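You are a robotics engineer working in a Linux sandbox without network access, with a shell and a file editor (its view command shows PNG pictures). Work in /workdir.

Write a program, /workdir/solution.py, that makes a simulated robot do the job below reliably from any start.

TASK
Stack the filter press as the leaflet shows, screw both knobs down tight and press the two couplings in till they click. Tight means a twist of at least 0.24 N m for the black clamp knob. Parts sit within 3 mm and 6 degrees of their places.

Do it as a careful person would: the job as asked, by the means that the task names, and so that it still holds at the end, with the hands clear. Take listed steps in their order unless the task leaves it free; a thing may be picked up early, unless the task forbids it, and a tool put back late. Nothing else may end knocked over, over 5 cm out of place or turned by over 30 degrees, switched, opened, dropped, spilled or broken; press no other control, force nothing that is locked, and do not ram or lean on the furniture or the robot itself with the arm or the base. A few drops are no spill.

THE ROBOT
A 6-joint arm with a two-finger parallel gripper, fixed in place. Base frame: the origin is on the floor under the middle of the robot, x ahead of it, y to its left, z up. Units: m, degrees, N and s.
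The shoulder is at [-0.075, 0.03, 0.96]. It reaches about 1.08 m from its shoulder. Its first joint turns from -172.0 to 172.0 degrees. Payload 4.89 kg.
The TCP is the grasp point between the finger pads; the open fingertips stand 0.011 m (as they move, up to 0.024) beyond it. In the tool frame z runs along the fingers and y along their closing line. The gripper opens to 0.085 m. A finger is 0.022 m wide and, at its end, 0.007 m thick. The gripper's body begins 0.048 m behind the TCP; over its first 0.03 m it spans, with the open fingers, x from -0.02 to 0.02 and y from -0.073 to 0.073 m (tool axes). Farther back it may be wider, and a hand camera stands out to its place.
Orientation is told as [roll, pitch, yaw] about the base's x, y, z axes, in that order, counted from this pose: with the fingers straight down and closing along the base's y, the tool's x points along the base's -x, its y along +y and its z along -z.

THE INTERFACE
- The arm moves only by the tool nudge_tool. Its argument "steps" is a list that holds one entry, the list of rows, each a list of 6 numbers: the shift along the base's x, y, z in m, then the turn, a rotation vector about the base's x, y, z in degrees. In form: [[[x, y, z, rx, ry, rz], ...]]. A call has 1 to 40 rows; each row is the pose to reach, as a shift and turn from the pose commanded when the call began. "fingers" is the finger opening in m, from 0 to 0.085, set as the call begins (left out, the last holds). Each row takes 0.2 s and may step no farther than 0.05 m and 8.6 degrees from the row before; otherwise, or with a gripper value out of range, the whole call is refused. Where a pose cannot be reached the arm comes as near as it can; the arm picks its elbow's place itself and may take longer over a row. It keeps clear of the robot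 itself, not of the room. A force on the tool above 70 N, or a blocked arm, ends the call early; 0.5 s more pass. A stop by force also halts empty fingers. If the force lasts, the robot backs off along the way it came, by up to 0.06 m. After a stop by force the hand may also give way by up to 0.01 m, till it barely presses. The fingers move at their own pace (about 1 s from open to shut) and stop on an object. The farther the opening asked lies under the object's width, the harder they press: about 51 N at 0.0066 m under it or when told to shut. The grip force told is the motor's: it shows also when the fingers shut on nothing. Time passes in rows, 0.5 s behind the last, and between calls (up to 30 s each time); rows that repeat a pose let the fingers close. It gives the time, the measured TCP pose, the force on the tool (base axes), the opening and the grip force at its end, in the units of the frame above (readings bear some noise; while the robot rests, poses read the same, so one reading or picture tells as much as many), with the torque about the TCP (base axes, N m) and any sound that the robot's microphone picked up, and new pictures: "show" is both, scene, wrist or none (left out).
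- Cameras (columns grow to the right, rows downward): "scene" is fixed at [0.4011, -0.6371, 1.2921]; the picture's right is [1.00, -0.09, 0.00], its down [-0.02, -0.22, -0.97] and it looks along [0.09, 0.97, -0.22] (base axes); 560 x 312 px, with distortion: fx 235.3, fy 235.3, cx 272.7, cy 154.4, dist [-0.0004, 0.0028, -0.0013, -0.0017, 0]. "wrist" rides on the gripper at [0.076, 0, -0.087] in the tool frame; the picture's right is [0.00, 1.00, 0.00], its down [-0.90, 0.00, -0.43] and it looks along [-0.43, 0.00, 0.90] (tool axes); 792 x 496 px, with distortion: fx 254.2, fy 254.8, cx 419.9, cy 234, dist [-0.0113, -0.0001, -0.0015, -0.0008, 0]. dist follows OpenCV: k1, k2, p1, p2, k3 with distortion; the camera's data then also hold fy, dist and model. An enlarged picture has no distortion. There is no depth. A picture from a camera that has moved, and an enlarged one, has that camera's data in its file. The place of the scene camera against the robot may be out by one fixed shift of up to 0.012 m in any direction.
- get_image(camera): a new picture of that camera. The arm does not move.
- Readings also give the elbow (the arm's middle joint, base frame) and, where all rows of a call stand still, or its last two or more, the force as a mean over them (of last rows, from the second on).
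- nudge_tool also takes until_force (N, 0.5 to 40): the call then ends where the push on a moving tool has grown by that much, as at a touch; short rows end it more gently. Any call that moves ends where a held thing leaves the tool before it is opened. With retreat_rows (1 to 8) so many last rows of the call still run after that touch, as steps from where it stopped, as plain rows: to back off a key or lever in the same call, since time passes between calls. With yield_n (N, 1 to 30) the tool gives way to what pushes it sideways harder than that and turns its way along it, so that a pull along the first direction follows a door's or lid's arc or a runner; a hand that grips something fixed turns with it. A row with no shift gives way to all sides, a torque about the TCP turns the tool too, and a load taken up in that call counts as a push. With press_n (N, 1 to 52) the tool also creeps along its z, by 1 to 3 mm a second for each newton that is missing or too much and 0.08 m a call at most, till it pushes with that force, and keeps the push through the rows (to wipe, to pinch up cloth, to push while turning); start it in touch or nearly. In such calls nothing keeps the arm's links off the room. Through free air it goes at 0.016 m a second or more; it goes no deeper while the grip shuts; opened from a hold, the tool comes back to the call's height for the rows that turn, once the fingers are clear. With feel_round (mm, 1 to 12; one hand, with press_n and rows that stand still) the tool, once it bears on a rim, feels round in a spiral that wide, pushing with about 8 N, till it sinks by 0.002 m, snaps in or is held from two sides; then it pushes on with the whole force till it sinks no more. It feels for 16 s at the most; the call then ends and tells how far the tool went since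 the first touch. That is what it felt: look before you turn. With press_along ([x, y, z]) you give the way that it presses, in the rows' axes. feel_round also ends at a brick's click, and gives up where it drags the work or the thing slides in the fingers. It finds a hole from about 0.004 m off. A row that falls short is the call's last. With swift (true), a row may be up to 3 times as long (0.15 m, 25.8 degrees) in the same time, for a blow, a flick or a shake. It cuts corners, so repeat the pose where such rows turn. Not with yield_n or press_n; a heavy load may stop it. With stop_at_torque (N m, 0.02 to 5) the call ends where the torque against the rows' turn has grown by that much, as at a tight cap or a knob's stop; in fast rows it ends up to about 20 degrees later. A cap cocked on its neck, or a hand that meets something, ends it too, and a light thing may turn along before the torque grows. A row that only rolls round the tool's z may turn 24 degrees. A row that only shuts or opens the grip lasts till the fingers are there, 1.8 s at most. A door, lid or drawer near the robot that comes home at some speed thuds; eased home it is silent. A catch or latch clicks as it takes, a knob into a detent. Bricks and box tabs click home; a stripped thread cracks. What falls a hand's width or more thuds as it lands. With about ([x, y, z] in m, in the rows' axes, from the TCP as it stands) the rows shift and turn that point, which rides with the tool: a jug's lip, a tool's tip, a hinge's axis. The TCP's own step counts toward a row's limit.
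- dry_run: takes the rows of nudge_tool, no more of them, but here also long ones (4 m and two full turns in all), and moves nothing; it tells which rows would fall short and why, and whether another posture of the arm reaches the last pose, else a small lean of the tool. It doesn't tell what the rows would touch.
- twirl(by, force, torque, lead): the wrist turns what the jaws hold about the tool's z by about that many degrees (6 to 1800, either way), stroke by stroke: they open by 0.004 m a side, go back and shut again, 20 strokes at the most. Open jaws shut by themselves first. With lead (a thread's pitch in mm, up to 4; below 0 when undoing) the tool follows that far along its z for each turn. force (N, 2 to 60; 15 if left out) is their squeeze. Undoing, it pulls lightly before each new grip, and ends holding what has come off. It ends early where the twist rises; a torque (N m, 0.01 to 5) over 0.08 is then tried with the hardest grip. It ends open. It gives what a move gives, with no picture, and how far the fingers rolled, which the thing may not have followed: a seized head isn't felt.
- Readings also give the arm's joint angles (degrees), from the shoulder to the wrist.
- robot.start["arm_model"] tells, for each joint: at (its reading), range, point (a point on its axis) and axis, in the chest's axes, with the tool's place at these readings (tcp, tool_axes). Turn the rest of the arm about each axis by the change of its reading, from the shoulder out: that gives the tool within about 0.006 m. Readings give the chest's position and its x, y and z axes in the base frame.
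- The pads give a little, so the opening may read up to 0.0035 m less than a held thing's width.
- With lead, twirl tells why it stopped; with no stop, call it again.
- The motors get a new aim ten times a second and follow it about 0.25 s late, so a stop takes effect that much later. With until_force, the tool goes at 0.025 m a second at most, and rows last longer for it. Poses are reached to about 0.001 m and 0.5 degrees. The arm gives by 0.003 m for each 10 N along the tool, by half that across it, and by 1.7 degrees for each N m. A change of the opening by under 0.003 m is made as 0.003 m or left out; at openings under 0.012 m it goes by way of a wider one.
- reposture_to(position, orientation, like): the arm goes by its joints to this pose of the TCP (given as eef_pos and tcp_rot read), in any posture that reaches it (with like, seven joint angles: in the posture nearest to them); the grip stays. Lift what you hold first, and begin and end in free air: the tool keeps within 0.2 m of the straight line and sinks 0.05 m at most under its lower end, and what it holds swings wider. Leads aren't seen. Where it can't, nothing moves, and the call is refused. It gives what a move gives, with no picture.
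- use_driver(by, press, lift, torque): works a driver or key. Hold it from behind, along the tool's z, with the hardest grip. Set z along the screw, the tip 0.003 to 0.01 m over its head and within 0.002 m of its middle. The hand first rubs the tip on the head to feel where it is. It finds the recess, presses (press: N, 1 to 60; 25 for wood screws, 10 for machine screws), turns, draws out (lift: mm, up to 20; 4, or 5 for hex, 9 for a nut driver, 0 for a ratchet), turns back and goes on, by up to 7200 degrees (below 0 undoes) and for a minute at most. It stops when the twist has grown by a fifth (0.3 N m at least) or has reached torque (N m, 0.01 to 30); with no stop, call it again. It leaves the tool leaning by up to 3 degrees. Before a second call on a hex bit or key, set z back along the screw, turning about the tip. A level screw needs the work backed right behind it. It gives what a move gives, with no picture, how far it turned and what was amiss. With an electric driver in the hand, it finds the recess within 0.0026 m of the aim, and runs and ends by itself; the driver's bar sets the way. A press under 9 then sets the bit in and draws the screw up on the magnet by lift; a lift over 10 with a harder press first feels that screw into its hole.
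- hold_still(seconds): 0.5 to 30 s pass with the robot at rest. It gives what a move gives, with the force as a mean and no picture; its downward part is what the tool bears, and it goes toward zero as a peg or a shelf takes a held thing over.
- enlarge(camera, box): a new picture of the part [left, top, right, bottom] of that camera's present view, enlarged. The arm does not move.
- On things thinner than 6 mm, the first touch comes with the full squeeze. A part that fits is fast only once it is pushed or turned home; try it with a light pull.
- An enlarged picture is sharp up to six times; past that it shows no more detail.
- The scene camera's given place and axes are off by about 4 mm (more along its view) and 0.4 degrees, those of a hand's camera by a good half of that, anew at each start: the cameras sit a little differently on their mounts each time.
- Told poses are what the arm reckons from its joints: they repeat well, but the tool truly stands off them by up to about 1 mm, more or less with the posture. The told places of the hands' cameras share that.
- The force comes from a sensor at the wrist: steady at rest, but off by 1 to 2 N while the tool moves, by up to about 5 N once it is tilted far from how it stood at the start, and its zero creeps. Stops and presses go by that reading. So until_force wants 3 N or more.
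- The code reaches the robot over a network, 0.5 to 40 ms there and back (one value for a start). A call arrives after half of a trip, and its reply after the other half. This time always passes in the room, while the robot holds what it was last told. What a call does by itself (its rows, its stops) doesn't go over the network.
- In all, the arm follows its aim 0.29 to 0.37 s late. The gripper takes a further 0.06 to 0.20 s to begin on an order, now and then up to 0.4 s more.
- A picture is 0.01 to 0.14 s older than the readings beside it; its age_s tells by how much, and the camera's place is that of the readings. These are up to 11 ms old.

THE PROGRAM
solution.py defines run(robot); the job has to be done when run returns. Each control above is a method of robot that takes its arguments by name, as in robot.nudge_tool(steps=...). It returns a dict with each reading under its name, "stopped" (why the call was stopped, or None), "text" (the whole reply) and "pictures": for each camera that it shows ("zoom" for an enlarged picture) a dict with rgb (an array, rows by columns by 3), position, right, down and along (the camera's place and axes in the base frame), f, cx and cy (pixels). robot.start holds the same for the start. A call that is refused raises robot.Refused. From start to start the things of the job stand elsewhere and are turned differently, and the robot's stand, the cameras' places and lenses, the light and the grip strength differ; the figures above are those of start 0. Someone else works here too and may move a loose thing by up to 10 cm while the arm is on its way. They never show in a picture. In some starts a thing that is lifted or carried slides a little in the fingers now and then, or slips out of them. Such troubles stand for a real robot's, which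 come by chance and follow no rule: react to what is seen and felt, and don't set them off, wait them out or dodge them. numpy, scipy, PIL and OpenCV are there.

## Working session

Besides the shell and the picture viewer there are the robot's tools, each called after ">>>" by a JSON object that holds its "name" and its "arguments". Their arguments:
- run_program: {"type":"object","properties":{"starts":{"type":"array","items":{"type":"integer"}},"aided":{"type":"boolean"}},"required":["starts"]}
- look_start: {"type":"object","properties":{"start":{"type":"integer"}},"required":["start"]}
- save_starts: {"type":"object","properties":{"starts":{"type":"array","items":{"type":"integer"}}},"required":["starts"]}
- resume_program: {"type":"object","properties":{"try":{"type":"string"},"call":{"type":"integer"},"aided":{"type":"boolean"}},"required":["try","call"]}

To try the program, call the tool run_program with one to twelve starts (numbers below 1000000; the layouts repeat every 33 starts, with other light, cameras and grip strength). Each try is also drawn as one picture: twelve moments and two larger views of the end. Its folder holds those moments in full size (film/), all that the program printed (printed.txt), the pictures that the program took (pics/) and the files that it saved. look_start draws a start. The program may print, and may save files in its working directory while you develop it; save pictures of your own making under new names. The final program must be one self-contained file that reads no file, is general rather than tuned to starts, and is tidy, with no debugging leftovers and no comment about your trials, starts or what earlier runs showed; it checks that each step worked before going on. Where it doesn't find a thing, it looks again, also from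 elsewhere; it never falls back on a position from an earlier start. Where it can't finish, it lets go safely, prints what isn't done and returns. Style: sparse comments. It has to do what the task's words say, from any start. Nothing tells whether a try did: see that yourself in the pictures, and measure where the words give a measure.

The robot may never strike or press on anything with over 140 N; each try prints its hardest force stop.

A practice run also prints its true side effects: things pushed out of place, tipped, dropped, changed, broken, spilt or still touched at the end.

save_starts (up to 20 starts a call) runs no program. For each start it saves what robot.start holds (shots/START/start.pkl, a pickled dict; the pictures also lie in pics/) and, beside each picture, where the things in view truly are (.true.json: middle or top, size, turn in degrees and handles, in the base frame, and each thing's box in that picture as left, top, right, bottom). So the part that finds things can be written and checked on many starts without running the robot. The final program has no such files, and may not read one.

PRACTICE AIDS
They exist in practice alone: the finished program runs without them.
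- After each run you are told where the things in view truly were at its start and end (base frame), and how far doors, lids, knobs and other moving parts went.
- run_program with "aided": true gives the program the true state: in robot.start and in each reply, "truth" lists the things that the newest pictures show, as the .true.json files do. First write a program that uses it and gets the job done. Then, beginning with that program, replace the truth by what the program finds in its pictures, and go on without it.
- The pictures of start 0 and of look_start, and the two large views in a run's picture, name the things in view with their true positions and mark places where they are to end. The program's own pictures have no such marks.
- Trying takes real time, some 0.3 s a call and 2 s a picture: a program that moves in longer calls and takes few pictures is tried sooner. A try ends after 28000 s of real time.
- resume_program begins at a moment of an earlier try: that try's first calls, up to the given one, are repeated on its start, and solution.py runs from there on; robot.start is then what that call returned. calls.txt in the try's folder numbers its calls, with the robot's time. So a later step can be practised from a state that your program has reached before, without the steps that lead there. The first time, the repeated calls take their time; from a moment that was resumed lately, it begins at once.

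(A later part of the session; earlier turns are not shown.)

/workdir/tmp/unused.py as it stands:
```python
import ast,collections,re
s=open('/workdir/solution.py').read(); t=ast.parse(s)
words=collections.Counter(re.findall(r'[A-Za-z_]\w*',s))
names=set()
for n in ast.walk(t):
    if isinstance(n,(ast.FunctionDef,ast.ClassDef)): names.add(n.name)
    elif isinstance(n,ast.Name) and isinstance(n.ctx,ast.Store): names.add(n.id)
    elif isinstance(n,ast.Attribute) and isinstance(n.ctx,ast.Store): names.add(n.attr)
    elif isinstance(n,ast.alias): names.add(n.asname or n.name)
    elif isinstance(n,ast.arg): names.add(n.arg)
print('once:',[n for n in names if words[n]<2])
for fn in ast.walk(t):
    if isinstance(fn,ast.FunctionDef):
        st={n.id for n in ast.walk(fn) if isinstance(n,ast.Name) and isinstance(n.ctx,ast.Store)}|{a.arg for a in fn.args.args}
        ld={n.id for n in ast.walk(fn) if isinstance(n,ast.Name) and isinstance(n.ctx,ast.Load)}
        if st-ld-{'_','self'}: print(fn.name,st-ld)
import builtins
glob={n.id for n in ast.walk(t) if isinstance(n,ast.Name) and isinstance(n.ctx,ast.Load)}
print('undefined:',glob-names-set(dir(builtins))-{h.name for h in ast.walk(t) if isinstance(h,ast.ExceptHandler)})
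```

```bash
cd /workdir && ./build.sh && python3 tmp/unused.py; awk 'length>110' solution.py | head; cat src/a_geometry.py src/b_parts.py
```

```text
once: ['run']
undefined: set()
"""Assembles the filter press: the stack, two sleeves, two knobs and two couplings."""
from copy import copy
from dataclasses import dataclass
from functools import lru_cache
from itertools import islice, product
from operator import attrgetter

import cv2
import numpy as np
from scipy import ndimage
from scipy.spatial.transform import Rotation

MM = 1e-3
DEG = np.pi / 180
UP = np.array([0.0, 0.0, 1.0])
inv, norm = np.linalg.inv, np.linalg.norm


class Trouble(Exception):
    """A step went wrong; it may be tried again."""


# ---------------------------------------------------------------- geometry

def heading(angle):
    return np.array([np.cos(angle), np.sin(angle), 0.0])


def bearing(vector):
    return np.arctan2(vector[1], vector[0])


def frame(origin=(0, 0, 0), turn=(0, 0, 0)):
    pose = np.eye(4)
    pose[:3, :3] = cv2.Rodrigues(np.array(turn, float))[0]
    pose[:3, 3] = origin
    return pose


def turn_between(a, b):
    return Rotation.from_matrix(b[:3, :3] @ a[:3, :3].T).as_rotvec()


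def nudged(pose, shift=(0, 0, 0), turn=(0, 0, 0)):
    """The pose shifted and turned about its own origin, in base axes."""
    return frame(pose[:3, 3] + shift, turn) @ frame(-pose[:3, 3]) @ pose


def apply(pose, points):
    return np.asarray(points) @ pose[:3, :3].T + pose[:3, 3]


def tool_pose(position, azimuth, lean=0.0):
    """The camera stands out towards azimuth; the fingers lean that way from straight down."""
    return frame(position, azimuth * UP) @ frame(turn=(0, -lean, 0)) @ np.diag([1.0, -1, -1, 1])


def circle(radius, x=0, y=0, corners=32):
    angle = np.arange(corners) * 2 * np.pi / corners
    return np.c_[x + radius * np.cos(angle), y + radius * np.sin(angle)]


def rectangle(x0, x1, y0, y1):
    return np.array([[x0, y0], [x1, y0], [x1, y1], [x0, y1]], float)


def hull(outline):
    return outline[cv2.convexHull(np.float32(outline), returnPoints=False)[:, 0]]


def trace(outline, height, step):
    """Evenly spaced points and tangents along a closed outline."""
    sides = np.roll(outline, -1, 0) - outline
    lengths = norm(sides, axis=1)
    ends = np.cumsum(lengths)
    count = max(12, int(ends[-1] / step))
    way = (np.arange(count) + 0.5) * ends[-1] / count
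    side = np.searchsorted(ends, way)
    tangents = sides[side] / lengths[side, None]
    points = outline[side] + (way - ends[side] + lengths[side])[:, None] * tangents
    return np.c_[points, np.full(count, height)], np.c_[tangents, np.zeros(count)]


class Solid:
    """Prisms (outline, bottom, top) along z with flat marks (outline, height) on them, in mm."""

    def __init__(self, prisms, marks=(), step=2.0):
        self.step = step * MM
        self.prisms, self.faces = [], []
        for outline, bottom, top in prisms:
            corners = hull(outline) * MM
            sides = np.roll(corners, -1, 0) - corners
            normals = np.c_[sides[:, 1], -sides[:, 0]] / norm(sides, axis=1)[:, None]
            distances = (normals * corners).sum(1)
            notches = (distances - outline * MM @ normals.T).min(1).max()
            walls = np.c_[normals, np.zeros(len(sides)), notches - distances]
            self.prisms.append((corners, bottom * MM, top * MM))
            self.faces.append(np.r_[walls, [[0, 0, -1, bottom * MM], [0, 0, 1, -top * MM]]])
        rims = [(outline, z) for outline, *ends in prisms for z in ends] + list(marks)
        self.rims = [trace(outline * MM, z * MM, self.step) for outline, z in rims]
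        self.cloud = np.vstack([points for points, _ in self.rims])

    def hides(self, points, eye):
        hidden = np.zeros(len(points), bool)
        for faces in self.faces:
            a = points @ faces[:, :3].T + faces[:, 3] + 0.2 * MM
            b = faces[:, :3] @ eye + faces[:, 3] + 0.2 * MM
            crossing = a / np.where(a == b, 1e-12, a - b)
            enter = np.where(a > 0, np.where(b > 0, 2, crossing), 0).max(1)
            leave = np.where((a <= 0) & (b > 0), crossing, 1).min(1)
            hidden |= enter < leave
        return hidden

    def edges(self, eye):
        """Points and tangents of the edges that show from eye."""
        pieces = list(self.rims)
        for (corners, bottom, top), faces in zip(self.prisms, self.faces):
            facing = faces[:-2, :3] @ eye + faces[:-2, 3] > 0
            heights = np.arange(bottom + self.step / 2, top, self.step)
            upright = np.tile(UP, (len(heights), 1))
            for corner in corners[facing != np.roll(facing, 1)]:
                pieces.append((np.r_[corner, 0] + heights[:, None] * UP, upright))
        points, tangents = map(np.vstack, zip(*pieces))
        shown = ~self.hides(points, eye)
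        return points[shown], tangents[shown]


# ---------------------------------------------------------------- the parts

# Bounds on log red/green, log blue/green and log green, each less that of the bench top.
COLOURS = {
    'bench': ((-0.07, -0.07, -1.2), (0.07, 0.07, 0.6)),
    'blue': ((-2.0, 0.33, -2.0), (0.15, 2.0, 1.0)),
    'yellow': ((0.08, -4.0, -1.0), (0.6, -0.55, 1.0)),
    'brown': ((0.27, -0.52, -1.0), (0.62, -0.16, 0.6)),
    'red': ((0.55, -0.3, -3.0), (4.0, 0.5, 0.5)),
    'pink': ((0.26, -0.15, -3.0), (4.0, 0.4, 1.0)),
    'green': ((-3.0, -1.5, -2.0), (-0.14, -0.14, 0.6)),
    'white': ((0.05, -0.02, -0.2), (0.25, 0.22, 2.0)),
    'steel': ((0.05, -0.02, -0.7), (0.25, 0.22, 2.0)),
    'black': ((0.06, -0.03, -4.0), (0.26, 0.22, -0.25)),
    'jet': ((-0.05, -0.3, -4.0), (0.42, 0.22, -0.9)),
    'brass': ((0.12, -1.2, -1.1), (0.45, -0.2, 0.6)),
}
ROD_Y, ROD_TOP, PLATEN_TOP, SOCKET_X, SOCKET_TOP = 45, 154, 36, -60, 32    # mm
STEM, WINDOW, RACK_TOP = 12, 22, 14
PLATE = hull(np.r_[rectangle(-20, 20, -28, 28), circle(11, ROD_Y), circle(11, -ROD_Y)])
STAR = circle(1, corners=24) * np.tile([[18.0], [15.6]], (12, 1))


@dataclass(eq=False)
class Kind:
    name: str
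    form: str
    solid: Solid
    probes: list     # (colour, points) that tell it from its look-alikes
    rests: list      # ways to lie on the bench: pose, height of its outline, range of its turn
    height: float = 0.0
    width: float = 0.0
    match: float = 0.55    # the share of its edges that has to show

    @property
    def tilt(self):
        """How far its axis is from upright when it lies as it should."""
        return np.arccos(self.rests[0][0][2, 2])


def spots(outline, z):
    return np.c_[outline, np.full(len(outline), z)] * MM


def lying(radius, length):
    pose = frame((-length / 2 * MM, 0, radius * MM), (0, 90 * DEG, 0))
    return [(frame(turn=yaw * UP) @ pose, radius * MM, 180 * DEG) for yaw in (0, np.pi)]


def plate(name, colour, height, middle=None, rings=()):
    holes = [circle(4.8, ROD_Y), circle(4.8, -ROD_Y)] + [circle(r) for r in rings]
    solid = Solid([(PLATE, 0, height)], [(hole, height) for hole in holes], 2.5)
    face = np.r_[circle(4, 31, corners=6), circle(4, -31, corners=6)]
    probes = [(colour, spots(face, height))]
    if middle:
        probes.append((middle, spots(circle(10.5, corners=8), height)))
    rests = [(frame(), height * MM, 180 * DEG)]
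    return Kind(name, 'plate', solid, probes, rests, height * MM, 56 * MM)


def coupling(name, colour):
    barbs = [(circle(5), z) for z in (34, 38, 42)]
    solid = Solid([(circle(4.5), 0.3, STEM), (circle(8.3), STEM + 0.3, 29.5), (circle(4.2), 29.5, 46)],
                  barbs + [(circle(2.7), 46)], 1.2)
    probes = [(colour, spots(circle(6.5, corners=8), 24)), (colour, spots(circle(3.4, corners=6), 40))]
    rests = lying(8.3, 42) + [(frame(), 29.5 * MM, 1 * DEG)]
    return Kind(name, 'coupling', solid, probes, rests, 46 * MM, 16 * MM, 0.48)


def press_part(prisms, marks=()):
    foot = [(rectangle(-74, 50, -84, 84), 0, 12), (circle(10.5, SOCKET_X), 12, SOCKET_TOP)]
    solid = Solid(foot + prisms, [(circle(5.6, SOCKET_X), SOCKET_TOP), *marks], 3.0)
    probes = [('steel', spots(np.r_[circle(12, -40, 60, 6), circle(12, -40, -60, 6)], 12))]
    return Kind('press', 'press', solid, probes, [(frame(), 12 * MM, 180 * DEG)], width=120 * MM)


BLUE = plate('blue plate', 'blue', 10)
YELLOW = plate('yellow frame', 'yellow', 10, rings=[WINDOW])
WHITE_PAD = plate('white pad', 'white', 4, 'white')
BLACK_PAD = plate('black pad', 'black', 4, 'black')
BROWN_PAD = plate('brown pad', 'brown', 4, 'brown')
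HEAD = plate('head plate', 'steel', 14, 'pink', rings=[5, 9, 12])
SLEEVE = Kind('sleeve', 'sleeve', Solid([(circle(9), 0, 22)], [(circle(4.6), z) for z in (0, 22)], 1.2),
              [('white', spots(circle(7, corners=8), 20.5))],
              [(frame(), 22 * MM, 1 * DEG)], 22 * MM, 18 * MM)
KNOB = Kind('knob', 'knob',
            Solid([(circle(10), 0, 8), (STAR, 8, 21)], [(circle(4.5), z) for z in (0, 21)], 1.5),
            [('black', spots(circle(10, corners=8), 18))],
            [(frame(), 21 * MM, 30 * DEG)], 21 * MM, 35 * MM)
GREEN = coupling('green coupling', 'green')
RED = coupling('red coupling', 'red')
BASE = press_part([])
PRESS = press_part([(PLATE[:, ::-1], 12, PLATEN_TOP), (circle(4, 0, ROD_Y), PLATEN_TOP, ROD_TOP),
                    (circle(4, 0, -ROD_Y), PLATEN_TOP, ROD_TOP)], [(circle(3.85), PLATEN_TOP)])
LEAFLET = Kind('leaflet', 'leaflet', Solid([(rectangle(0, 300, -210, 210), 0, 3)], step=10),
               [('steel', spots(rectangle(8, 110, -195, 195), 3))],
               [(frame((0, 0, 2 * MM), (0, -60 * DEG, 0)), 3 * MM, 120 * DEG)], width=420 * MM)

PADS = [WHITE_PAD, BLACK_PAD, BROWN_PAD]
STACK = [BLUE, WHITE_PAD, YELLOW, BLUE, BLACK_PAD, YELLOW, BLUE, BROWN_PAD, YELLOW, HEAD]
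RECIPE = STACK + [SLEEVE, SLEEVE, KNOB, KNOB, GREEN, RED]


def seat_in_press(step):
    kind = RECIPE[step]
    level = PLATEN_TOP * MM + sum(part.height for part in STACK[:step])
    if kind.form == 'plate':
        return frame(level * UP, 90 * DEG * UP)
    if kind is GREEN:
        return frame(np.array([SOCKET_X, 0, SOCKET_TOP - STEM]) * MM)
    if kind is RED:
        return frame((level - STEM * MM) * UP)
    return frame((0, (-1) ** step * ROD_Y * MM, level + SLEEVE.height * (kind is KNOB)))


@dataclass(eq=False)
class Thing:
    kind: Kind
    pose: np.ndarray
    quality: float = 0.0

    @property
    def cloud(self):
        return apply(self.pose, self.kind.solid.cloud)

    @property
    def middle(self):
        return apply(self.pose, self.kind.height / 2 * UP)

    @property
    def tilt(self):
        return np.arccos(np.clip(self.pose[2, 2], -1, 1))

    @property
    def askew(self):
        return abs(self.tilt - self.kind.tilt)

    def turned(self, turn):
        return self.carried(frame(self.middle, turn) @ frame(-self.middle))

    def tilted_to(self, tilt):
        return self.turned((tilt - self.tilt) * heading(bearing(self.pose[:3, 2]) + 90 * DEG))

    def settled(self, floor, play=6 * MM):
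        """Laid squarely on a face or side, and on the floor, as far as it nearly lies so."""
        square = np.round(self.tilt / (90 * DEG)) * 90 * DEG
        near = abs(self.tilt - square) < (4 if self.kind.form == 'plate' else 14) * DEG
        thing = self.tilted_to(square) if near else self
        lift = thing.cloud[:, 2].min() - floor
        return thing.carried(frame(-lift * UP)) if lift < play else thing

    def gripped(self):
        """In tool axes: the fingers turn a round part that lies nearly square to them fully so."""
        x, y, z = axis = self.pose[:3, 2]
        if self.kind.form == 'plate' or abs(y) > 0.25:
            return self
        return self.turned(np.cross(axis, (x, 0, z)))

    def carried(self, pose):
        return Thing(self.kind, pose @ self.pose, self.quality)

    def same_as(self, other, tolerance):
        if norm(self.middle - other.middle) > tolerance:
            return False
        gaps = norm(self.cloud[::8, None] - other.cloud, axis=2).min(1)
        return gaps.max() < tolerance + self.kind.solid.step / 2

    def overlaps(self, other):
        core = np.vstack([self.middle + share * (self.cloud - self.middle) for share in (0.2, 0.45, 0.65)])
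        core = core[norm(core - self.middle, axis=1) > WINDOW * MM * (self.kind is YELLOW)]
        local = apply(inv(other.pose), core)
        return any((local @ faces[:, :3].T + faces[:, 3] < -0.7 * MM).all(1).any()
                   for faces in other.kind.solid.faces)

    def hides(self, points, eye):
        back = inv(self.pose)
        return self.kind.solid.hides(apply(back, points), apply(back, eye))
```

```bash
cd /workdir && cat src/c_vision.py
```

```text
# ---------------------------------------------------------------- vision

def fingertip(opening):
    """How far the fingertips stand beyond the TCP."""
    return np.sqrt(0.0575 ** 2 - (opening / 2 - 0.0055) ** 2) - 0.033


class View:
    """A picture of the hand camera; mount is the camera's pose in tool axes."""

    def __init__(self, picture, tool, opening, mount):
        self.tool, self.opening, self.load = tool, opening, []
        self.focal = np.array([picture['f'], picture.get('fy', picture['f'])])
        self.centre = np.array([picture['cx'], picture['cy']]) - 0.5
        self.distortion = picture.get('dist', np.zeros(5))
        self.remount(mount)
        self.image = cv2.GaussianBlur(np.float32(picture['rgb']), (0, 0), 0.8)
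        self.size = np.array(self.image.shape[1::-1])
        self.tone = self.bench_tone()

    def remount(self, mount):
        self.camera = self.tool @ mount
        self.eye = self.camera[:3, 3]

    def in_tool_axes(self):
        view = copy(self)
        view.tool, view.load = frame(), []
        view.remount(inv(self.tool) @ self.camera)
        return view

    @staticmethod
    def tones(rgb):
        red, green, blue = np.moveaxis(np.log(rgb + 4), -1, 0)
        return np.stack([red - green, blue - green, green], -1)

    def bench_tone(self):
        """The bench top is the largest pale green area."""
        tones = self.tones(cv2.blur(self.image, (4, 4))[:self.size[1] * 6 // 10:4, ::4]).reshape(-1, 3)
        pale = tones[(np.abs(tones[:, :2] + 0.1) < 0.2).all(1) & (tones[:, 2] > 3.8)]
        if len(pale) < 100:
            return np.median(tones, 0)
        tone = np.median(pale[np.argsort(pale[:, 0] + pale[:, 1])[:len(pale) // 6]], 0)
        for _ in range(4):
            distance = norm(pale[:, :2] - tone[:2], axis=1)
            tone = np.median(pale[distance <= max(0.05, distance.min())], 0)
        return tone

    def project(self, points):
        local = (points - self.eye) @ self.camera[:3, :3]
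        depth = np.maximum(local[..., 2], 0.01)
        x, y = np.clip(local[..., 0] / depth, -2, 2), np.clip(local[..., 1] / depth, -2, 2)
        k1, k2, p1, p2, k3 = self.distortion
        r2 = x * x + y * y
        k = 1 + r2 * (k1 + r2 * (k2 + r2 * k3))
        bent = [x * k + 2 * p1 * x * y + p2 * (r2 + 2 * x * x),
                y * k + 2 * p2 * x * y + p1 * (r2 + 2 * y * y)]
        return np.stack(bent, -1) * self.focal + self.centre

    def sees(self, points, blockers=()):
        pixels = self.project(points)
        seen = ((pixels > 3) & (pixels < self.size - 4)).all(-1)
        seen &= (points - self.eye) @ self.camera[:3, 2] > 0.03
        back, tip = inv(self.tool), fingertip(self.opening)
        eye, local = apply(back, self.eye), apply(back, points)
        for x in (12 * MM, 0, -12 * MM):
            part = (eye[0] - x) / np.maximum(eye[0] - local[..., 0], 1e-6)
            y, z = (eye[i] + part * (local[..., i] - eye[i]) for i in (1, 2))
            beside = np.abs(y) - self.opening / 2
            finger = (beside > -1 * MM) & (beside < 16 * MM + 0.8 * (tip - z)) & (z < tip + 2 * MM)
            seen &= ~((part < 1) & (finger | (z < np.minimum(np.abs(y) / 2 - 44 * MM, -30 * MM))))
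        for blocker in [*self.load, *blockers]:
            seen[seen] = ~blocker.hides(points[seen], self.eye)
        return seen

    def sample(self, pixels):
        count = pixels.size // 2
        grid = np.resize(np.float32(pixels), (count // 256 + 1, 256, 2))
        colours = cv2.remap(self.image, grid, None, cv2.INTER_LINEAR, None, cv2.BORDER_REPLICATE)
        return colours.reshape(-1, 3)[:count].reshape(*pixels.shape[:-1], 3)

    def is_colour(self, colour, points, shaded=False):
        tones = self.tones(self.sample(self.project(points))) - self.tone
        low, high = COLOURS[colour]
        return ((tones > low) & (tones < high))[..., :2 if shaded else 3].all(-1)

    def edge_offsets(self, points, tangents, reach):
        """How far the nearest edge lies from each point, and the way in which that counts."""
        pixels = self.project(points)
        slopes = np.stack([self.project(points + axis) - pixels for axis in np.eye(3) * 1e-5], -1)
        along = np.einsum('nij,nj->ni', slopes, tangents)
        along /= norm(along, axis=1)[:, None] + 1e-12
        across = along[:, ::-1] * [1, -1]
        way = np.einsum('nij,ni->nj', slopes, across) / 1e-5
        scale = norm(way, axis=1) + 1e-9
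        span = np.clip(reach * np.median(scale), 1.5, 30)
        steps = np.arange(-int(2 * span) - 3, int(2 * span) + 4) / 2
        line = pixels[:, None] + steps[:, None] * across[:, None]
        profile = sum(self.sample(line + k * along[:, None]) for k in (-1.2, 0, 1.2)) / 3
        slope = norm(profile[:, 2:] - profile[:, :-2], axis=2)
        before, here, after, steps = slope[:, :-2], slope[:, 1:-1], slope[:, 2:], steps[2:-2]
        merit = np.sqrt(here) * np.exp(-(steps / span) ** 2)
        merit *= (here >= after) & (here > before) & (here > 4)
        best = np.arange(len(points)), merit.argmax(1)
        bend = np.minimum(before[best] - 2 * here[best] + after[best], -1e-6)
        offsets = steps[best[1]] + 0.25 * (before[best] - after[best]) / bend
        noise = np.hypot(0.15 * MM, 0.45 / scale)
        return np.where(merit[best] > 0, offsets / scale, 1.0), way / scale[:, None], noise


FLAT = np.array([20 * MM, 20 * MM, 0, 0, 0, 20 * DEG])
LEVEL = np.array([20 * MM, 20 * MM, 10 * MM, 0, 0, 20 * DEG])
FREE = np.array([8 * MM, 8 * MM, 8 * MM, 15 * DEG, 15 * DEG, 15 * DEG])
HELD = np.array([5 * MM, 1 * MM, 5 * MM, 1 * DEG, 8 * DEG, 1.5 * DEG])
QUALITY = attrgetter('quality')


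def fit(thing, views, slack, reach=3 * MM, blockers=(), mount=None):
    """Moves the thing's edges onto those in the views; a given mount is adjusted with it."""
    pose, total = thing.pose, np.zeros(12)
    slack = np.r_[slack, np.repeat([6 * MM, 0.6 * DEG], 3) * (mount is not None)]
    free = slack > 0
    # The arm's own error shifts each view a little against the others.
    scatter = 0.65 * MM if mount is not None else 0.35 * MM * (len(views) > 1)
    for reach in np.geomspace(reach, max(0.8 * MM, 3 * scatter), 6 if reach > 5 * MM else 4):
        rows, offsets, noises = [], [], []
        for view in views:
            points, tangents = thing.kind.solid.edges(apply(inv(pose), view.eye))
            points, tangents = apply(pose, points), tangents @ pose[:3, :3].T
            seen = view.sees(points, blockers)
            if seen.sum() < 0.25 * len(seen):
                continue
            points, axes = points[seen], view.camera[:3, :3]
            offset, way, noise = view.edge_offsets(points, tangents[seen], reach)
            rows.append(np.c_[way, np.cross(points - pose[:3, 3], way),
                              -way @ axes, -np.cross(points - view.eye, way) @ axes])
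            offsets.append(offset)
            noises.append(noise)
        if not rows:
            return Thing(thing.kind, thing.pose)
        noise = np.maximum(np.concatenate(noises), scatter)
        rows, offset = np.vstack(rows)[:, free] / noise[:, None], np.concatenate(offsets) / noise
        prior, change = 9 / slack[free] ** 2, np.zeros(12)
        for i in range(7):
            width = np.maximum(1.5, reach * 0.7 ** i / noise)
            weighted = rows.T / (1 + ((offset - rows @ change[free]) / width) ** 2) ** 2
            change[free] = np.linalg.solve(weighted @ rows + np.diag(prior),
                                           weighted @ offset - prior * total[free])
        total += change
        pose = nudged(pose, change[:3], change[3:6])
        if mount is not None:
            mount[:] = mount @ frame(change[6:9], change[9:])
            for view in views:
                view.remount(mount)
    return Thing(thing.kind, pose, np.mean(np.abs(offset - rows @ change[free]) < 1.8))


def coloured_right(thing, views, blockers=(), shaded=False):
    if thing.kind is KNOB and thing.askew > 20 * DEG:
        return True    # its brass boss may cover the black
    for colour, points in thing.kind.probes:
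        points = apply(thing.pose, points)
        votes = np.concatenate([view.is_colour(colour, points, shaded)[view.sees(points, blockers)]
                                for view in views])
        if len(votes) < len(points) / 2 or votes.mean() < 0.55:
            return False
    return True


def level_grid(low, high, level, cell):
    x, y = np.meshgrid(np.arange(low[0], high[0], cell), np.arange(low[1], high[1], cell),
                       indexing='ij')
    return np.stack([x, y, np.full(x.shape, level)], -1)


def patches(view, kind, centre, half, level, blockers):
    """The areas near centre that have the kind's colour and are not too broad for it."""
    grid = level_grid(centre - half, centre + half, level, 3 * MM)
    mask = np.uint8(view.is_colour(kind.probes[0][0], grid))
    broad = np.ones((int(2.2 * kind.width / (3 * MM)) | 1,) * 2)
    mask = cv2.morphologyEx(mask, cv2.MORPH_TOPHAT, broad, borderValue=0)
    mask = ndimage.binary_opening(mask, np.ones((2, 2)))
    mask &= norm(grid - view.eye, axis=-1) < 2.6 * (view.eye[2] - level)
    mask[mask] = view.sees(grid[mask], blockers)
    labels, _ = ndimage.label(mask, np.ones((3, 3)))
    areas = [grid[box][labels[box] == i + 1] for i, box in enumerate(ndimage.find_objects(labels))]
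    return [area for area in areas if len(area) * (3 * MM) ** 2 > 0.1 * kind.width ** 2]


def edge_field(view, grid):
    """The direction of edges as a doubled angle, so that their sign does not count."""
    image = view.sample(view.project(grid))
    field = ((cv2.Sobel(image, -1, 0, 1) + 1j * cv2.Sobel(image, -1, 1, 0)) ** 2).sum(-1)
    field *= view.sees(grid) / (np.abs(field) + 60 ** 2)
    return cv2.GaussianBlur(np.float32(np.dstack([field.real, field.imag])), (0, 0), 0.8)


def search(view, kind, centre, half, floor, blockers=()):
    """Likely poses of a kind near centre: its outline is slid over the areas of its colour."""
    found = []
    for rest, level, span in kind.rests:
        points, tangents = kind.solid.edges(apply(inv(rest), 3 * UP))
        points, tangents = apply(rest, points), tangents @ rest[:3, :3].T
        near = (np.abs(points[:, 2] - level - 4 * MM) < 5 * MM) & (np.abs(tangents[:, 2]) < 0.5)
        radius = norm(points[near, :2], axis=1).max()
        cell = np.clip(radius / 22, 1 * MM, 3.5 * MM)
        margin = int(radius / cell) + 2
        yaws = bearing(centre) + np.arange(-span / 2, span / 2, 2.4 * cell / radius)
        templates = np.zeros((len(yaws), 2 * margin + 1, 2 * margin + 1, 2), np.float32)
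        for template, yaw in zip(templates, yaws):
            at = np.round(apply(frame(turn=yaw * UP), points[near])[:, :2] / cell).astype(int)
            twice = 2 * (bearing(tangents[near].T) + yaw)
            np.add.at(template, tuple(at.T + margin), -np.c_[np.cos(twice), np.sin(twice)] / len(at))
        for area in patches(view, kind, centre, half, floor + level, blockers):
            border = (margin + 6) * cell
            grid = level_grid(area.min(0) - border, area.max(0) + border, floor + level, cell)
            field = edge_field(view, grid)
            scores = [cv2.matchTemplate(field, template, cv2.TM_CCORR) for template in templates]
            best, turn = np.max(scores, 0), np.argmax(scores, 0)
            peaks = (best == ndimage.maximum_filter(best, max(5, margin // 2))) & (best > 0.14)
            for i, j in np.argwhere(peaks):
                place = grid[i + margin, j + margin] - level * UP
                found.append(Thing(kind, frame(place, yaws[turn[i, j]] * UP) @ rest, best[i, j]))
    found.sort(key=QUALITY, reverse=True)
    return list(islice((thing for thing in found if coloured_right(thing, [view], blockers)), 6))


def recognise(kind, count, views, centre, half, floor, blockers=(), lifts=(0, 13 * MM)):
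    """Up to count things of a kind near centre, on the floor or lifted off it."""
    guesses = [(guess, view.eye) for view in views
               for guess in search(view, kind, centre, half, floor + np.mean(lifts), blockers)]
    tried, found, slack = [], [], LEVEL if len(views) > 1 else FLAT
    for guess, eye in sorted(guesses, key=lambda pair: -pair[0].quality):
        ray = guess.middle - eye
        for lift in lifts:
            start = Thing(kind, nudged(guess.pose, ray / ray[2] * (lift - np.mean(lifts))))
            if any(start.same_as(other, 3 * MM) for other in tried):
                continue
            thing = fit(start, views, slack, 4 * MM + 2 * kind.solid.step, blockers)
            tried += [start, thing]
            play = 4 * MM + kind.solid.step
            resting = -play < thing.cloud[:, 2].min() - floor < max(lifts) + play
            if thing.quality > kind.match and resting and coloured_right(thing, views, blockers):
                rivals = [old for old in found if norm((old.middle - thing.middle)[:2]) < 0.9 * kind.width]
                if all(old.quality < thing.quality for old in rivals):
                    found = [old for old in found if old not in rivals] + [thing]
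        if sum(thing.quality > 0.82 for thing in found) >= count:
            break
    return sorted(found, key=QUALITY, reverse=True)[:count]


def tumble(guess, views, floor, known, margin):
    """The best fit that is found by tilting a guess every way, or None."""
    kind, middle = guess.kind, guess.middle
    fits = [fit(guess, views, FREE, 4 * MM, known)]
    tilts = (45, 90, 135, 175) if kind is KNOB else (90,) if kind is SLEEVE else (18, 36)
    turns = [0 * UP] + [tilt * DEG * heading(way * 45 * DEG) for tilt in tilts for way in range(8)]
    for _ in range(1 + 2 * (kind in (SLEEVE, KNOB))):
        if kind in (SLEEVE, KNOB):
            guess = Thing(kind, frame(middle - kind.height / 2 * UP))
        starts = [guess.turned(turn) for turn in turns]
        starts = [start.carried(frame(max(0, floor - start.cloud[:, 2].min()) * UP)) for start in starts]
        fits = sorted(fits + [fit(start, views, FREE, 8 * MM, known) for start in starts], key=QUALITY)
        if fits[-1].quality < 0.4 or fits[-1].quality > 0.7:
            break
        middle = np.mean([thing.middle for thing in fits[-4:]], 0)
    fits = [fit(thing, views, FREE, 3 * MM, known) for thing in fits[-4:]]
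    return max((thing for thing in fits
                if thing.quality > kind.match + margin and thing.cloud[:, 2].min() > floor - 4 * MM
                and coloured_right(thing, views, known, shaded=True) and not any(map(thing.overlaps, known))),
               key=QUALITY, default=None)


def lumps(kind, views, centre, floor, known):
    """Places where all views agree on a spot of a sleeve's or knob's colours and size, best first."""
    colours, cell = ('jet', 'brass') if kind is KNOB else ('white',), 4 * MM
    grids, merits = [], []
    for lift in np.arange(0.01, 0.18, 0.007):
        grid = level_grid(centre - 0.55, centre + 0.55, floor + lift, cell)
        near = norm((grid - centre)[..., :2], axis=-1) < (0.8 if lift < 0.045 else 0.14)
        hits = np.any([[view.is_colour(colour, grid[near]) for view in views] for colour in colours], 0)
        near[near] = twice = hits.sum(0) > 1
        seen = np.array([view.sees(grid[near], known) for view in views])
        share = np.zeros(near.shape, np.float32)
        share[near] = ((hits[:, twice] & seen).sum(0) / (seen.sum(0) + 0.7)) ** 2
        inner, outer = (cv2.GaussianBlur(share, (0, 0), k * kind.width / cell) for k in (0.25, 0.7))
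        grids.append(grid)
        merits.append((inner - 1.2 * outer) * (1 - 2 * lift - norm(grid - centre, axis=-1) / 2))
    merits = np.array(merits)
    peaks = merits == np.maximum(ndimage.maximum_filter(merits, 7), 0.03)
    places = np.array(grids)[peaks][np.argsort(-merits[peaks])]
    return [Thing(kind, frame(place - kind.height / 2 * UP)) for place in places]


def outlines(kind, views, centre, floor, known):
    """Poses at any height on which the views' outline searches agree, best first."""
    guesses = [guess for view, lift in product(views, np.arange(0, 0.17, 0.012))
               for guess in search(view, kind, centre, 0.55 if lift < 0.03 else 0.14, floor + lift, known)]
    middles = np.reshape([guess.middle for guess in guesses], (-1, 3))
    near = np.exp(-(norm(middles[:, None] - middles, axis=2) / (8 * MM)) ** 2)
    support = near @ [guess.quality for guess in guesses]
    for _ in guesses:
        best = support.argmax()
        support *= 1 - near[best] ** 0.2
        yield guesses[best]


def rummage(kind, views, centre, floor, known):
    """Rough matches for a part that lies tilted, overturned or on top of something."""
    guesses = (lumps if kind in (SLEEVE, KNOB) else outlines)(kind, views, centre, floor, known)
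    guesses = (guess for guess in guesses if not any(guess.same_as(other, 12 * MM) for other in known))
    return filter(None, (tumble(guess, views, floor, known, 0.02) for guess in islice(guesses, 12)))
```

```bash
cd /workdir && cat src/d_arm.py src/e_plan.py
```

```text
# ---------------------------------------------------------------- the arm

WIDE_OPEN = 0.085


def box_skin(low, high, step):
    axes = [np.linspace(a, b, int(np.ceil(abs(b - a) / step)) + 1) for a, b in zip(low, high)]
    points = np.stack(np.meshgrid(*axes, indexing='ij'), -1).reshape(-1, 3)
    return points[((points == low) | (points == high)).any(1)]


@lru_cache(maxsize=None)
def hand_cloud(opening):
    """Points on the hand in tool axes; opening in whole mm."""
    side, tip = opening / 2, fingertip(opening * MM) / MM
    half = np.r_[box_skin((-11, side, tip - 7), (11, side + 7.5, tip), 4),
                 box_skin((-11, side, tip - 40), (11, side + 14, tip - 7), 5),
                 box_skin((-20, side, -60), (20, side + 33, tip - 40), 7),
                 box_skin((-21, 0, -102), (21, 64 + opening / 7, -50), 7)]
    barrel = [spots(circle(41, corners=36), z) / MM for z in range(-210, -99, 10)]
    camera = box_skin((38, -18, -125), (103, 18, -78), 7)
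    counterweight = box_skin((-57, -22, -122), (-28, 22, -81), 7)
    return np.vstack([half, half * [1, -1, 1], camera, counterweight, *barrel]) * MM


BOWL = np.vstack([spots(circle(50 * np.sin(a), corners=n), -50 * np.cos(a))
                  for a, n in ((0, 1), (0.45, 6), (0.9, 12), (1.45, 16))])


class Arm:
    LOW = np.array([-165, -11, 9, -60, 15, -172]) * DEG
    HIGH = np.array([165, 108, 154, 265, 165, 172]) * DEG

    def __init__(self, robot):
        model = robot.start['arm_model']
        point, axis = np.array(model['point']), np.array(model['axis'])
        self.robot, self.reply = robot, robot.start
        self.hub = np.array(robot.start['chest position']) + point[0]
        self.upper = norm(np.cross(point[3] - point[1], axis[1]))
        self.fore = norm(np.cross(point[4] - point[3], axis[1]))
        self.side = (point[5] - point[0]) @ axis[1]
        self.wrist = abs((point[6] - point[5]) @ axis[5])
        self.hand = (model['tcp'] - point[5]) @ axis[6]
        self.aim = self.pose
        picture = robot.start['pictures']['wrist']
        axes = Rotation.from_matrix(np.c_[picture['right'], picture['down'], picture['along']])
        self.mount = inv(self.pose) @ frame(picture['position'], axes.as_rotvec())

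    @property
    def pose(self):
        turn = Rotation.from_euler('xyz', self.reply['tcp_rot'], degrees=True).as_rotvec()
        return frame(self.reply['eef_pos'], turn) @ np.diag([-1.0, 1, -1, 1])

    @property
    def opening(self):
        return self.reply['opening']

    @property
    def force(self):
        return np.array(self.reply['ft_force'])

    @property
    def clicked(self):
        return any(line.startswith('heard') and ('snap' in line or 'click' in line)
                   for line in self.reply['text'].splitlines())

    def joints(self, pose):
        x, y, z, position = pose[:3].T
        w = position - self.hand * z - self.hub
        swing = bearing(w) - np.arcsin(min(1, self.side / norm(w[:2])))
        out, across = heading(swing), heading(swing + np.pi / 2)
        link = np.cross(z, across)
        link /= norm(link) + 1e-12
        v = w - self.wrist * link
        bend = ((v @ out) ** 2 + v[2] ** 2 - self.upper ** 2 - self.fore ** 2)
        elbow = np.arccos(np.clip(bend / (2 * self.upper * self.fore), -1, 1))
        shoulder = np.arctan2(v @ out, v[2]) - np.arctan2(self.fore * np.sin(elbow),
                                                          self.upper + self.fore * np.cos(elbow))
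        return np.array([swing, shoulder, elbow, shoulder + elbow + np.arctan2(link[2], link @ out),
                         np.arccos(z @ across), np.arctan2(link @ y, -link @ x)])

    def reaches(self, pose):
        joints = self.joints(pose)
        return (joints > self.LOW).all() and (joints < self.HIGH).all()

    def links(self, joints):
        """The tool's pose and points along the forearm and wrist."""
        out, across = heading(joints[0]), heading(joints[0] + np.pi / 2)
        pitches = np.cumsum([joints[1], joints[2], np.pi / 2 - joints[3]])
        upper, fore, link = (np.sin(a) * out + np.cos(a) * UP for a in pitches)
        z = np.cos(joints[4]) * across + np.sin(joints[4]) * np.cross(across, link)
        x = frame(turn=joints[5] * z)[:3, :3] @ -link
        first = self.hub + self.upper * upper + self.fore * fore
        second = first + self.side * across
        third = second + self.wrist * link
        pose = np.eye(4)
        pose[:3] = np.c_[x, np.cross(z, x), z, third + self.hand * z]
        spans = [(first - 0.25 * fore, first, 14), (first - 0.02 * across, second, 9),
                 (second - 0.02 * link, third, 7), (third - 0.02 * z, third + 0.04 * z, 4)]
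        return pose, np.vstack([np.linspace(*span) for span in spans])

    def body(self, pose, opening):
        bones = self.links(self.joints(pose))[1]
        return np.r_[apply(pose, hand_cloud(round(opening / MM))),
                     (bones[:, None] + BOWL).reshape(-1, 3)]

    def sweep(self, start, goal, step=0.04):
        """The poses passed when every joint turns evenly."""
        a, b = self.joints(start), self.joints(goal)
        count = int(norm(goal[:3, 3] - start[:3, 3]) / step + np.abs(b - a).max() / (12 * DEG)) + 1
        while True:
            poses = [self.links(q)[0] for q in np.linspace(a, b, count + 1)]
            worst = max(max(norm(q[:3, 3] - p[:3, 3]) / step, norm(turn_between(p, q)) / (7.5 * DEG))
                        for p, q in zip(poses, poses[1:]))
            if worst <= 1:
                return poses[1:]
            count = int(count * worst) + 1

    def send(self, poses, **options):
        """Moves through the poses; tells whether a touch that was asked for ended the move."""
        poses = list(poses) + poses[-1:]
        while poses:
            turns = [turn_between(self.aim, pose) / DEG for pose in poses[:40]]
            count = next((i for i, turn in enumerate(turns) if norm(turn) > 160), len(turns))
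            rows = [[*(pose[:3, 3] - self.aim[:3, 3]).tolist(), *turn.tolist()]
                    for pose, turn in zip(poses[:count], turns)]
            self.reply = self.robot.nudge_tool(steps=[rows], **options)
            self.aim, poses = poses[count - 1], poses[count:]
            stopped = self.reply['stopped']
            short = 'out of reach' in self.reply['text']
            if stopped or short or 'press_n' in options:
                self.aim = self.pose
            felt = stopped and 'feel_round' in options and 'left the tool' not in stopped
            if felt or stopped and 'as much as was asked' in stopped:
                return True
            if stopped or short:
                raise Trouble(stopped or 'a pose was out of reach')
        return False

    def follow(self, stations):
        poses = []
        for start, goal in zip([self.aim] + stations, stations):
            if not np.allclose(start, goal):
                poses += self.sweep(start, goal) + [goal]
        self.send(poses or [self.aim])

    def line(self, goal, step=0.03, **options):
        shift, turn = goal[:3, 3] - self.aim[:3, 3], turn_between(self.aim, goal)
        count = int(max(norm(shift) / step, norm(turn) / (7.5 * DEG))) + 1
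        parts = np.arange(1, count + 1) / count
        return self.send([nudged(self.aim, t * shift, t * turn) for t in parts], **options)

    def rise(self, height, step=0.03, **options):
        return self.line(nudged(self.aim, height * UP), step, **options)

    def steer(self, goal, step=0.03, **options):
        """Goes to goal, making up for how far the tool stands off its aim."""
        pose = self.pose
        aim = nudged(self.aim, goal[:3, 3] - pose[:3, 3], turn_between(pose, goal))
        return self.line(aim, step, **options)

    def fingers(self, opening):
        self.send([self.aim] * 3, fingers=float(opening))

    def look(self):
        picture = self.robot.get_image(camera='wrist')['pictures']['wrist']
        return View(picture, self.pose, self.opening, self.mount)

    def zoom(self, view, points):
        """An enlarged picture of these points, or the view itself if that gains little."""
        pixels = np.clip(view.project(points), 0, view.size)
        scale = max(1 / 5.5, 1.15 * (np.ptp(pixels, axis=0) / view.size).max())
        if scale > 0.8:
            return view
        middle, size = (pixels.min(0) + pixels.max(0)) / 2, scale * view.size
        corner = np.clip(middle - size / 2, 0, view.size - size)
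        box = np.round(np.r_[corner, corner + size]).astype(int).tolist()
        picture = self.robot.enlarge(camera='wrist', box=box)['pictures']['zoom']
        zoom = View(picture, self.pose, self.opening, self.mount)
        zoom.load, zoom.tone = view.load, view.tone
        return zoom


# ---------------------------------------------------------------- room to move

class Ground:
    """A height map of all that stands on the bench and is not a known thing."""
    CELL = 2 * MM

    def __init__(self, centre, floor):
        self.low, self.floor = centre[:2] - 0.7, floor
        self.heights = np.zeros((699, 699), np.float32)
        self.racks = np.zeros(self.heights.shape, bool)
        self.fixtures = None   # the first map, which shows what a fallen part may hide later

    def fence(self, views, hub):
        """Takes all that lies beyond the robot and the bench top in view for a wall."""
        grid = level_grid(self.low, self.low + 1.4, self.floor, 5 * self.CELL)
        bench = np.any([view.sees(grid) & view.is_colour('bench', grid) for view in views], 0)
        bench = ndimage.binary_opening(bench, iterations=2)
        self.heights[:] = 1
        self.fill(self.heights, np.r_[grid[bench][:, :2], circle(0.3, *hub[:2])], 0.03)
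        return self

    def carve(self, views, things, hub):
        """A point is free if the bench top shows behind it in some view."""
        coarse = level_grid(self.low + 2 * MM, self.low + 1.398, self.floor, 3 * self.CELL)
        heights = np.full(coarse.shape[:2], 0.45, np.float32)
        for height in np.arange(0, 0.16, 0.012):
            for view in views:
                open_ = heights > height
                points = coarse[open_] + height * UP
                free = view.sees(points) & view.is_colour('bench', points)
                heights[open_] = np.where(free, height, heights[open_])
        heights = np.minimum(heights, np.maximum(0.02, 2 * norm((coarse - hub)[..., :2], axis=-1) - 0.9))
        self.heights = np.kron(cv2.medianBlur(np.float32(heights), 3), np.ones((3, 3), np.float32))
        for thing in things:
            cloud = thing.cloud
            margin = 14 * MM + min(cloud[:, 2].max() - self.floor, 20 * MM)
            near = np.zeros(self.heights.shape, np.uint8)
            self.fill(near, cloud, 1)
            near = cv2.dilate(near, self.disc(margin)) > 0
            if thing.kind in PADS and cloud[:, 2].min() - self.floor > 6 * MM:
                self.racks |= near & (self.heights > 0)
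            self.heights[near] = 0
        self.heights[self.racks] = 0.1 * MM
        if self.fixtures is None:
            self.fixtures = np.where(self.racks, np.float32(RACK_TOP * MM), self.heights)

    def cells(self, points):
        cells = np.round((points[..., :2] - self.low) / self.CELL).astype(int)
        return tuple(np.clip(cells, 0, len(self.heights) - 1).T)

    def disc(self, radius):
        return cv2.getStructuringElement(cv2.MORPH_ELLIPSE, (2 * round(radius / self.CELL) + 1,) * 2)

    def fill(self, image, points, value):
        corners = hull(16 * (points[:, 1::-1] - self.low[::-1]) / self.CELL)
        cv2.fillConvexPoly(image, np.int32(np.round(corners)), value, shift=4)


class Room:
    """The ground with known things on it, widened by several margins."""
    MARGINS = (14 * MM, 8 * MM, 4 * MM, 2 * MM, 0.9 * MM)

    def __init__(self, ground, things, wary=False):
        self.ground, self.heights = ground, np.maximum(ground.heights, ground.fixtures if wary else 0)
        for thing in things:
            axis = thing.pose[:3, 2]
            for corners, bottom, top in thing.kind.solid.prisms:
                points = apply(thing.pose, np.r_[spots(corners / MM, bottom / MM),
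                                                 spots(corners / MM, top / MM)])
                inside = np.zeros(self.heights.shape, np.uint8)
                ground.fill(inside, points, 1)
                cells = np.nonzero(inside)
                height = np.full(len(cells[0]), points[:, 2].max())
                if axis[2] > 0.2:
                    offsets = np.c_[cells] * ground.CELL + ground.low - points[-1, :2]
                    height = np.minimum(height, points[-1, 2] - offsets @ axis[:2] / axis[2])
                self.heights[cells] = np.maximum(self.heights[cells], height - ground.floor)
        self.layers = [ground.floor - 3 * MM
                       + cv2.dilate(self.heights + (self.heights > 0) * np.float32(3 * MM + margin / 2),
                                    ground.disc(margin)) for margin in self.MARGINS]

    def clearance(self, points):
        cells = self.ground.cells(points)
        return next((margin for margin, layer in zip(self.MARGINS, self.layers)
                     if (points[:, 2] > layer[cells]).all()), 0.0)

    def open_places(self, radius):
        free = cv2.distanceTransform(np.uint8(self.heights == 0), cv2.DIST_L2, 5)
        cells = np.argwhere(free[::12, ::12] * self.ground.CELL > radius) * 12
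        return np.c_[cells * self.ground.CELL + self.ground.low, np.full(len(cells), self.ground.floor)]


def lifted(arm, pose, level):
    """The way from a pose up to a level: straight up as far as that goes, then drawing in."""
    way = [pose]
    while way[0][2, 3] < level - 1 * MM:
        higher = nudged(way[0], min(0.02, level - way[0][2, 3]) * UP)
        if not arm.reaches(higher):
            break
        way[0] = higher
    outward = heading(bearing(pose[:3, 3] - arm.hub))
    outward *= np.sign(0.7 - norm((pose[:3, 3] - arm.hub)[:2]))
    for shift in np.arange(0.02, 0.2, 0.02) if way[0][2, 3] < level - 1 * MM else ():
        drawn_in = nudged(pose, (level - pose[2, 3]) * UP + shift * outward)
        if arm.reaches(drawn_in):
            return way + [drawn_in]
    return way


def plan_route(arm, room, start, goal, opening, load):
    """The lowest clear way across, from straight above start to straight above goal."""
    def clearance(pose):
        return room.clearance(np.r_[arm.body(pose, opening), apply(pose, load)])

    def clear(stations, margin):
        return all(clearance(pose) >= margin for a, b in zip(stations, stations[1:])
                   for pose in arm.sweep(a, b, 0.008))

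    lowest = max(start[2, 3], goal[2, 3])
    levels = np.r_[lowest, np.arange(lowest + 0.03, room.ground.floor + 0.42, 0.03)]
    for margin, level in product(Room.MARGINS, levels):
        up, down = lifted(arm, start, level), lifted(arm, goal, level)[::-1]
        if (clear([up[-1], down[0]], margin) and clear(up, min(margin, clearance(start)))
                and clear(down, min(margin, clearance(goal)))):
            return up + down + [goal]
    raise Trouble('there is no clear way for the arm')


# ---------------------------------------------------------------- grasps

LEANS = np.arange(-37.5, 53, 3.75) * DEG


@dataclass
class Grasp:
    pose: np.ndarray
    up: np.ndarray   # the side from which the hand comes
    width: float
    opening: float
    height: float    # of the fingertips over the part's underside
    direct: bool     # the part can go into the press as it is then held
    cost: float


def plate_holds(thing, lift):
    """Ways to take a plate: point, azimuth, width, fingertip height, range of direct leans, cost."""
    kind, middle = thing.kind, thing.middle
    shallow = 0.0 if kind in PADS else 1.5 * MM
    deep = np.clip(1.5 * MM - lift, -9 * MM, shallow)
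    direct = (0, 15 * DEG if kind in PADS else 0)
    for height in np.linspace(deep, shallow, 1 + int((shallow - deep) / (4 * MM))):
        cost = 700 * (height - deep)
        for axis in bearing(thing.pose[:3, 0]) + np.array([0, np.pi]):
            yield middle, axis, kind.width, height, direct, cost
            for side in (-1, 1):
                across = axis + side * 31.2 * DEG
                for shift in (0, -5 * MM, 5 * MM):
                    point = middle + shift * heading(across)
                    yield point, across, 68.6 * MM, height, None, cost + 2.5 + 100 * abs(shift)
                if kind is YELLOW:
                    end = middle + 38 * MM * heading(axis)
                    yield end, axis + side * 90 * DEG, 36 * MM, height, None, cost + 5


def round_holds(thing):
    """The same for a sleeve, knob or coupling."""
    kind, middle, proper = thing.kind, thing.middle, thing.askew < 10 * DEG
    slant, axis = np.arccos(min(1, abs(thing.pose[2, 2]))), bearing(thing.pose[:3, 2])
    if slant > 10 * DEG:
        if proper:
            waist = apply(thing.pose, 0.54 * kind.height * UP)
            yield waist, axis + np.pi, kind.width, 1.5 * MM, (45 * DEG, 45 * DEG), 0
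        heights = (1.5 * MM, 8 * MM) if kind is KNOB else (1.5 * MM,)
        for azimuth, shift, height in product((axis, axis + np.pi), (0, -6 * MM, 6 * MM), heights):
            point = middle + shift * heading(axis)
            yield point, azimuth, kind.width, height, None, 300 * (abs(shift) + height)
    if slant > 70 * DEG:
        for azimuth, shift in product((axis - 90 * DEG, axis + 90 * DEG), (0, -6 * MM, 6 * MM)):
            point = middle + shift * heading(azimuth)
            yield point, azimuth, kind.height, 1.5 * MM, None, 4 + 300 * abs(shift)
    if slant >= 20 * DEG:
        for azimuth, shift in product(axis + np.arange(7.5, 360, 15) * DEG, (0, -6 * MM)):
            along, across = heading(azimuth), heading(azimuth + 90 * DEG)
            offsets = thing.cloud - middle - shift * along
            reach = offsets[np.abs(offsets @ along) < 11 * MM] @ across
            point = middle + shift * along + (reach.max() + reach.min()) / 2 * across
            yield point, azimuth, np.ptp(reach), 3 * MM, None, 14 - 300 * shift
    else:
        height = 0.36 * kind.height if thing.pose[2, 2] > 0 else 1.5 * MM
        for i in range(24):
            on_a_point = kind is KNOB and i % 2 == 0
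            azimuth, cost = bearing(thing.pose[:3, 0]) + i * 15 * DEG, 4 * on_a_point + slant / (5 * DEG)
            yield middle, azimuth, kind.width, height, (0, 0) if proper else None, cost
            yield middle, azimuth, kind.width, height + 5 * MM, None, cost + 5
            for shift in (-7 * MM, 7 * MM):
                yield middle + shift * heading(azimuth), azimuth, kind.width, height, None, cost + 4


def resting_lean(held, tilt):
    """The hand's lean that brings a held part nearest to a tilt, and by how much it falls short."""
    leans = np.arange(LEANS[0], LEANS[-1] + 3 * DEG, 0.5 * DEG)
    upward = held.pose[0, 2] * np.sin(leans) - held.pose[2, 2] * np.cos(leans)
    errors = np.abs(np.arccos(np.clip(upward, -1, 1)) - tilt)
    best = np.argmin(errors + 0.02 * np.abs(leans))
    return leans[best], errors[best]


def plan_grasp(arm, room, thing, direct_only=False, failed=()):
    """The best grasp that the arm reaches without touching anything else, or None."""
    kind, options = thing.kind, []
    level = thing.tilted_to(0) if kind.form == 'plate' else thing
    tilt, underside = thing.pose @ inv(level.pose), level.cloud[:, 2].min()
    holds = plate_holds(level, underside - room.ground.floor) if kind.form == 'plate' else round_holds(level)
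    for (point, azimuth, width, height, leans, cost), lean in product(holds, LEANS):
        direct = leans is not None and leans[0] - DEG < lean < leans[1] + DEG
        if direct_only and not direct:
            continue
        tip = fingertip(width)
        back = tip - 11 * MM * min(1, abs(np.tan(lean)))
        position = point - back * np.sin(lean) * heading(azimuth)
        position[2] = underside + height + tip * np.cos(lean) + 11 * MM * abs(np.sin(lean))
        pose = tilt @ tool_pose(position, azimuth, lean)
        if arm.reaches(pose) and arm.reaches(nudged(pose, 0.05 * UP)):
            left_askew = resting_lean(thing.carried(inv(pose)), kind.tilt)[1]
            cost += 8 * (left_askew > max(9 * DEG, thing.askew - 83 * DEG))
            _, _, elbow, _, _, roll = arm.joints(pose)
            cost += abs(lean) / (15 * DEG) + abs(roll) / 8 + max(0, 25 * DEG - elbow) * 5
            cost += 12 * (not direct) + 3 * (lean < -31 * DEG)
            cost += 8 * sum(norm(other[:3, 3] - pose[:3, 3]) < 8 * MM
                            and norm(turn_between(other, pose)) < 12 * DEG for other in failed)
            for gap, squeeze in ((16 * MM, 0), (8 * MM, 2)):
                opening = min(width + gap, WIDE_OPEN)
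                options.append(Grasp(pose, tilt[:3, 2], width, opening, height, direct, cost + squeeze))
    best = None
    for grasp in sorted(options, key=lambda grasp: grasp.cost):
        if best and best.cost <= grasp.cost:
            break
        clearance = room.clearance(arm.body(grasp.pose, grasp.opening))
        if clearance:
            grasp.cost += 0.03 / clearance - 2
            if best is None or grasp.cost < best.cost:
                best = grasp
    return best


def plan_rest(arm, room, held, near):
    """The hand's pose over a free place from which the held part can be taken well, and that place."""
    kind = held.kind
    proper = resting_lean(held, kind.tilt)[1] < 30 * DEG
    tilt = kind.tilt if proper else 90 * DEG
    hand = tool_pose((0, 0, 0), 0, resting_lean(held, tilt)[0])
    part = held.carried(hand).tilted_to(tilt)
    foot = frame(-np.r_[part.middle[:2], part.cloud[:, 2].min()])
    hand, part = foot @ hand, part.carried(foot)
    drop = max(0, 1 * MM - apply(hand, hand_cloud(round(arm.opening / MM)))[:, 2].min())
    options = []
    for place in room.open_places(norm(part.cloud[:, :2], axis=1).max() + 0.035):
        radius = norm((place - arm.hub)[:2])
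        if 0.48 < radius < 0.86:
            options.append((norm(place - near[:3, 3]) + 2 * max(0, radius - 0.78), *place))
    for _, *place in sorted(options)[:120]:
        moves = [frame(place, yaw * UP) for yaw in np.arange(0, 360, 20) * DEG]
        for move in sorted(moves, key=lambda move: norm(turn_between(near, move @ hand))):
            tool = nudged(move @ hand, drop * UP)
            if (arm.reaches(tool) and arm.reaches(nudged(tool, 0.05 * UP))
                    and abs(arm.joints(tool)[5]) < 165 * DEG
                    and room.clearance(arm.body(tool, arm.opening)) >= 14 * MM):
                again = plan_grasp(arm, room, part.carried(move), direct_only=proper)
                if again and again.cost < (4 if proper else 17):
                    return tool, part.carried(move)
    raise Trouble(f'there is no free place for the {kind.name}')
```

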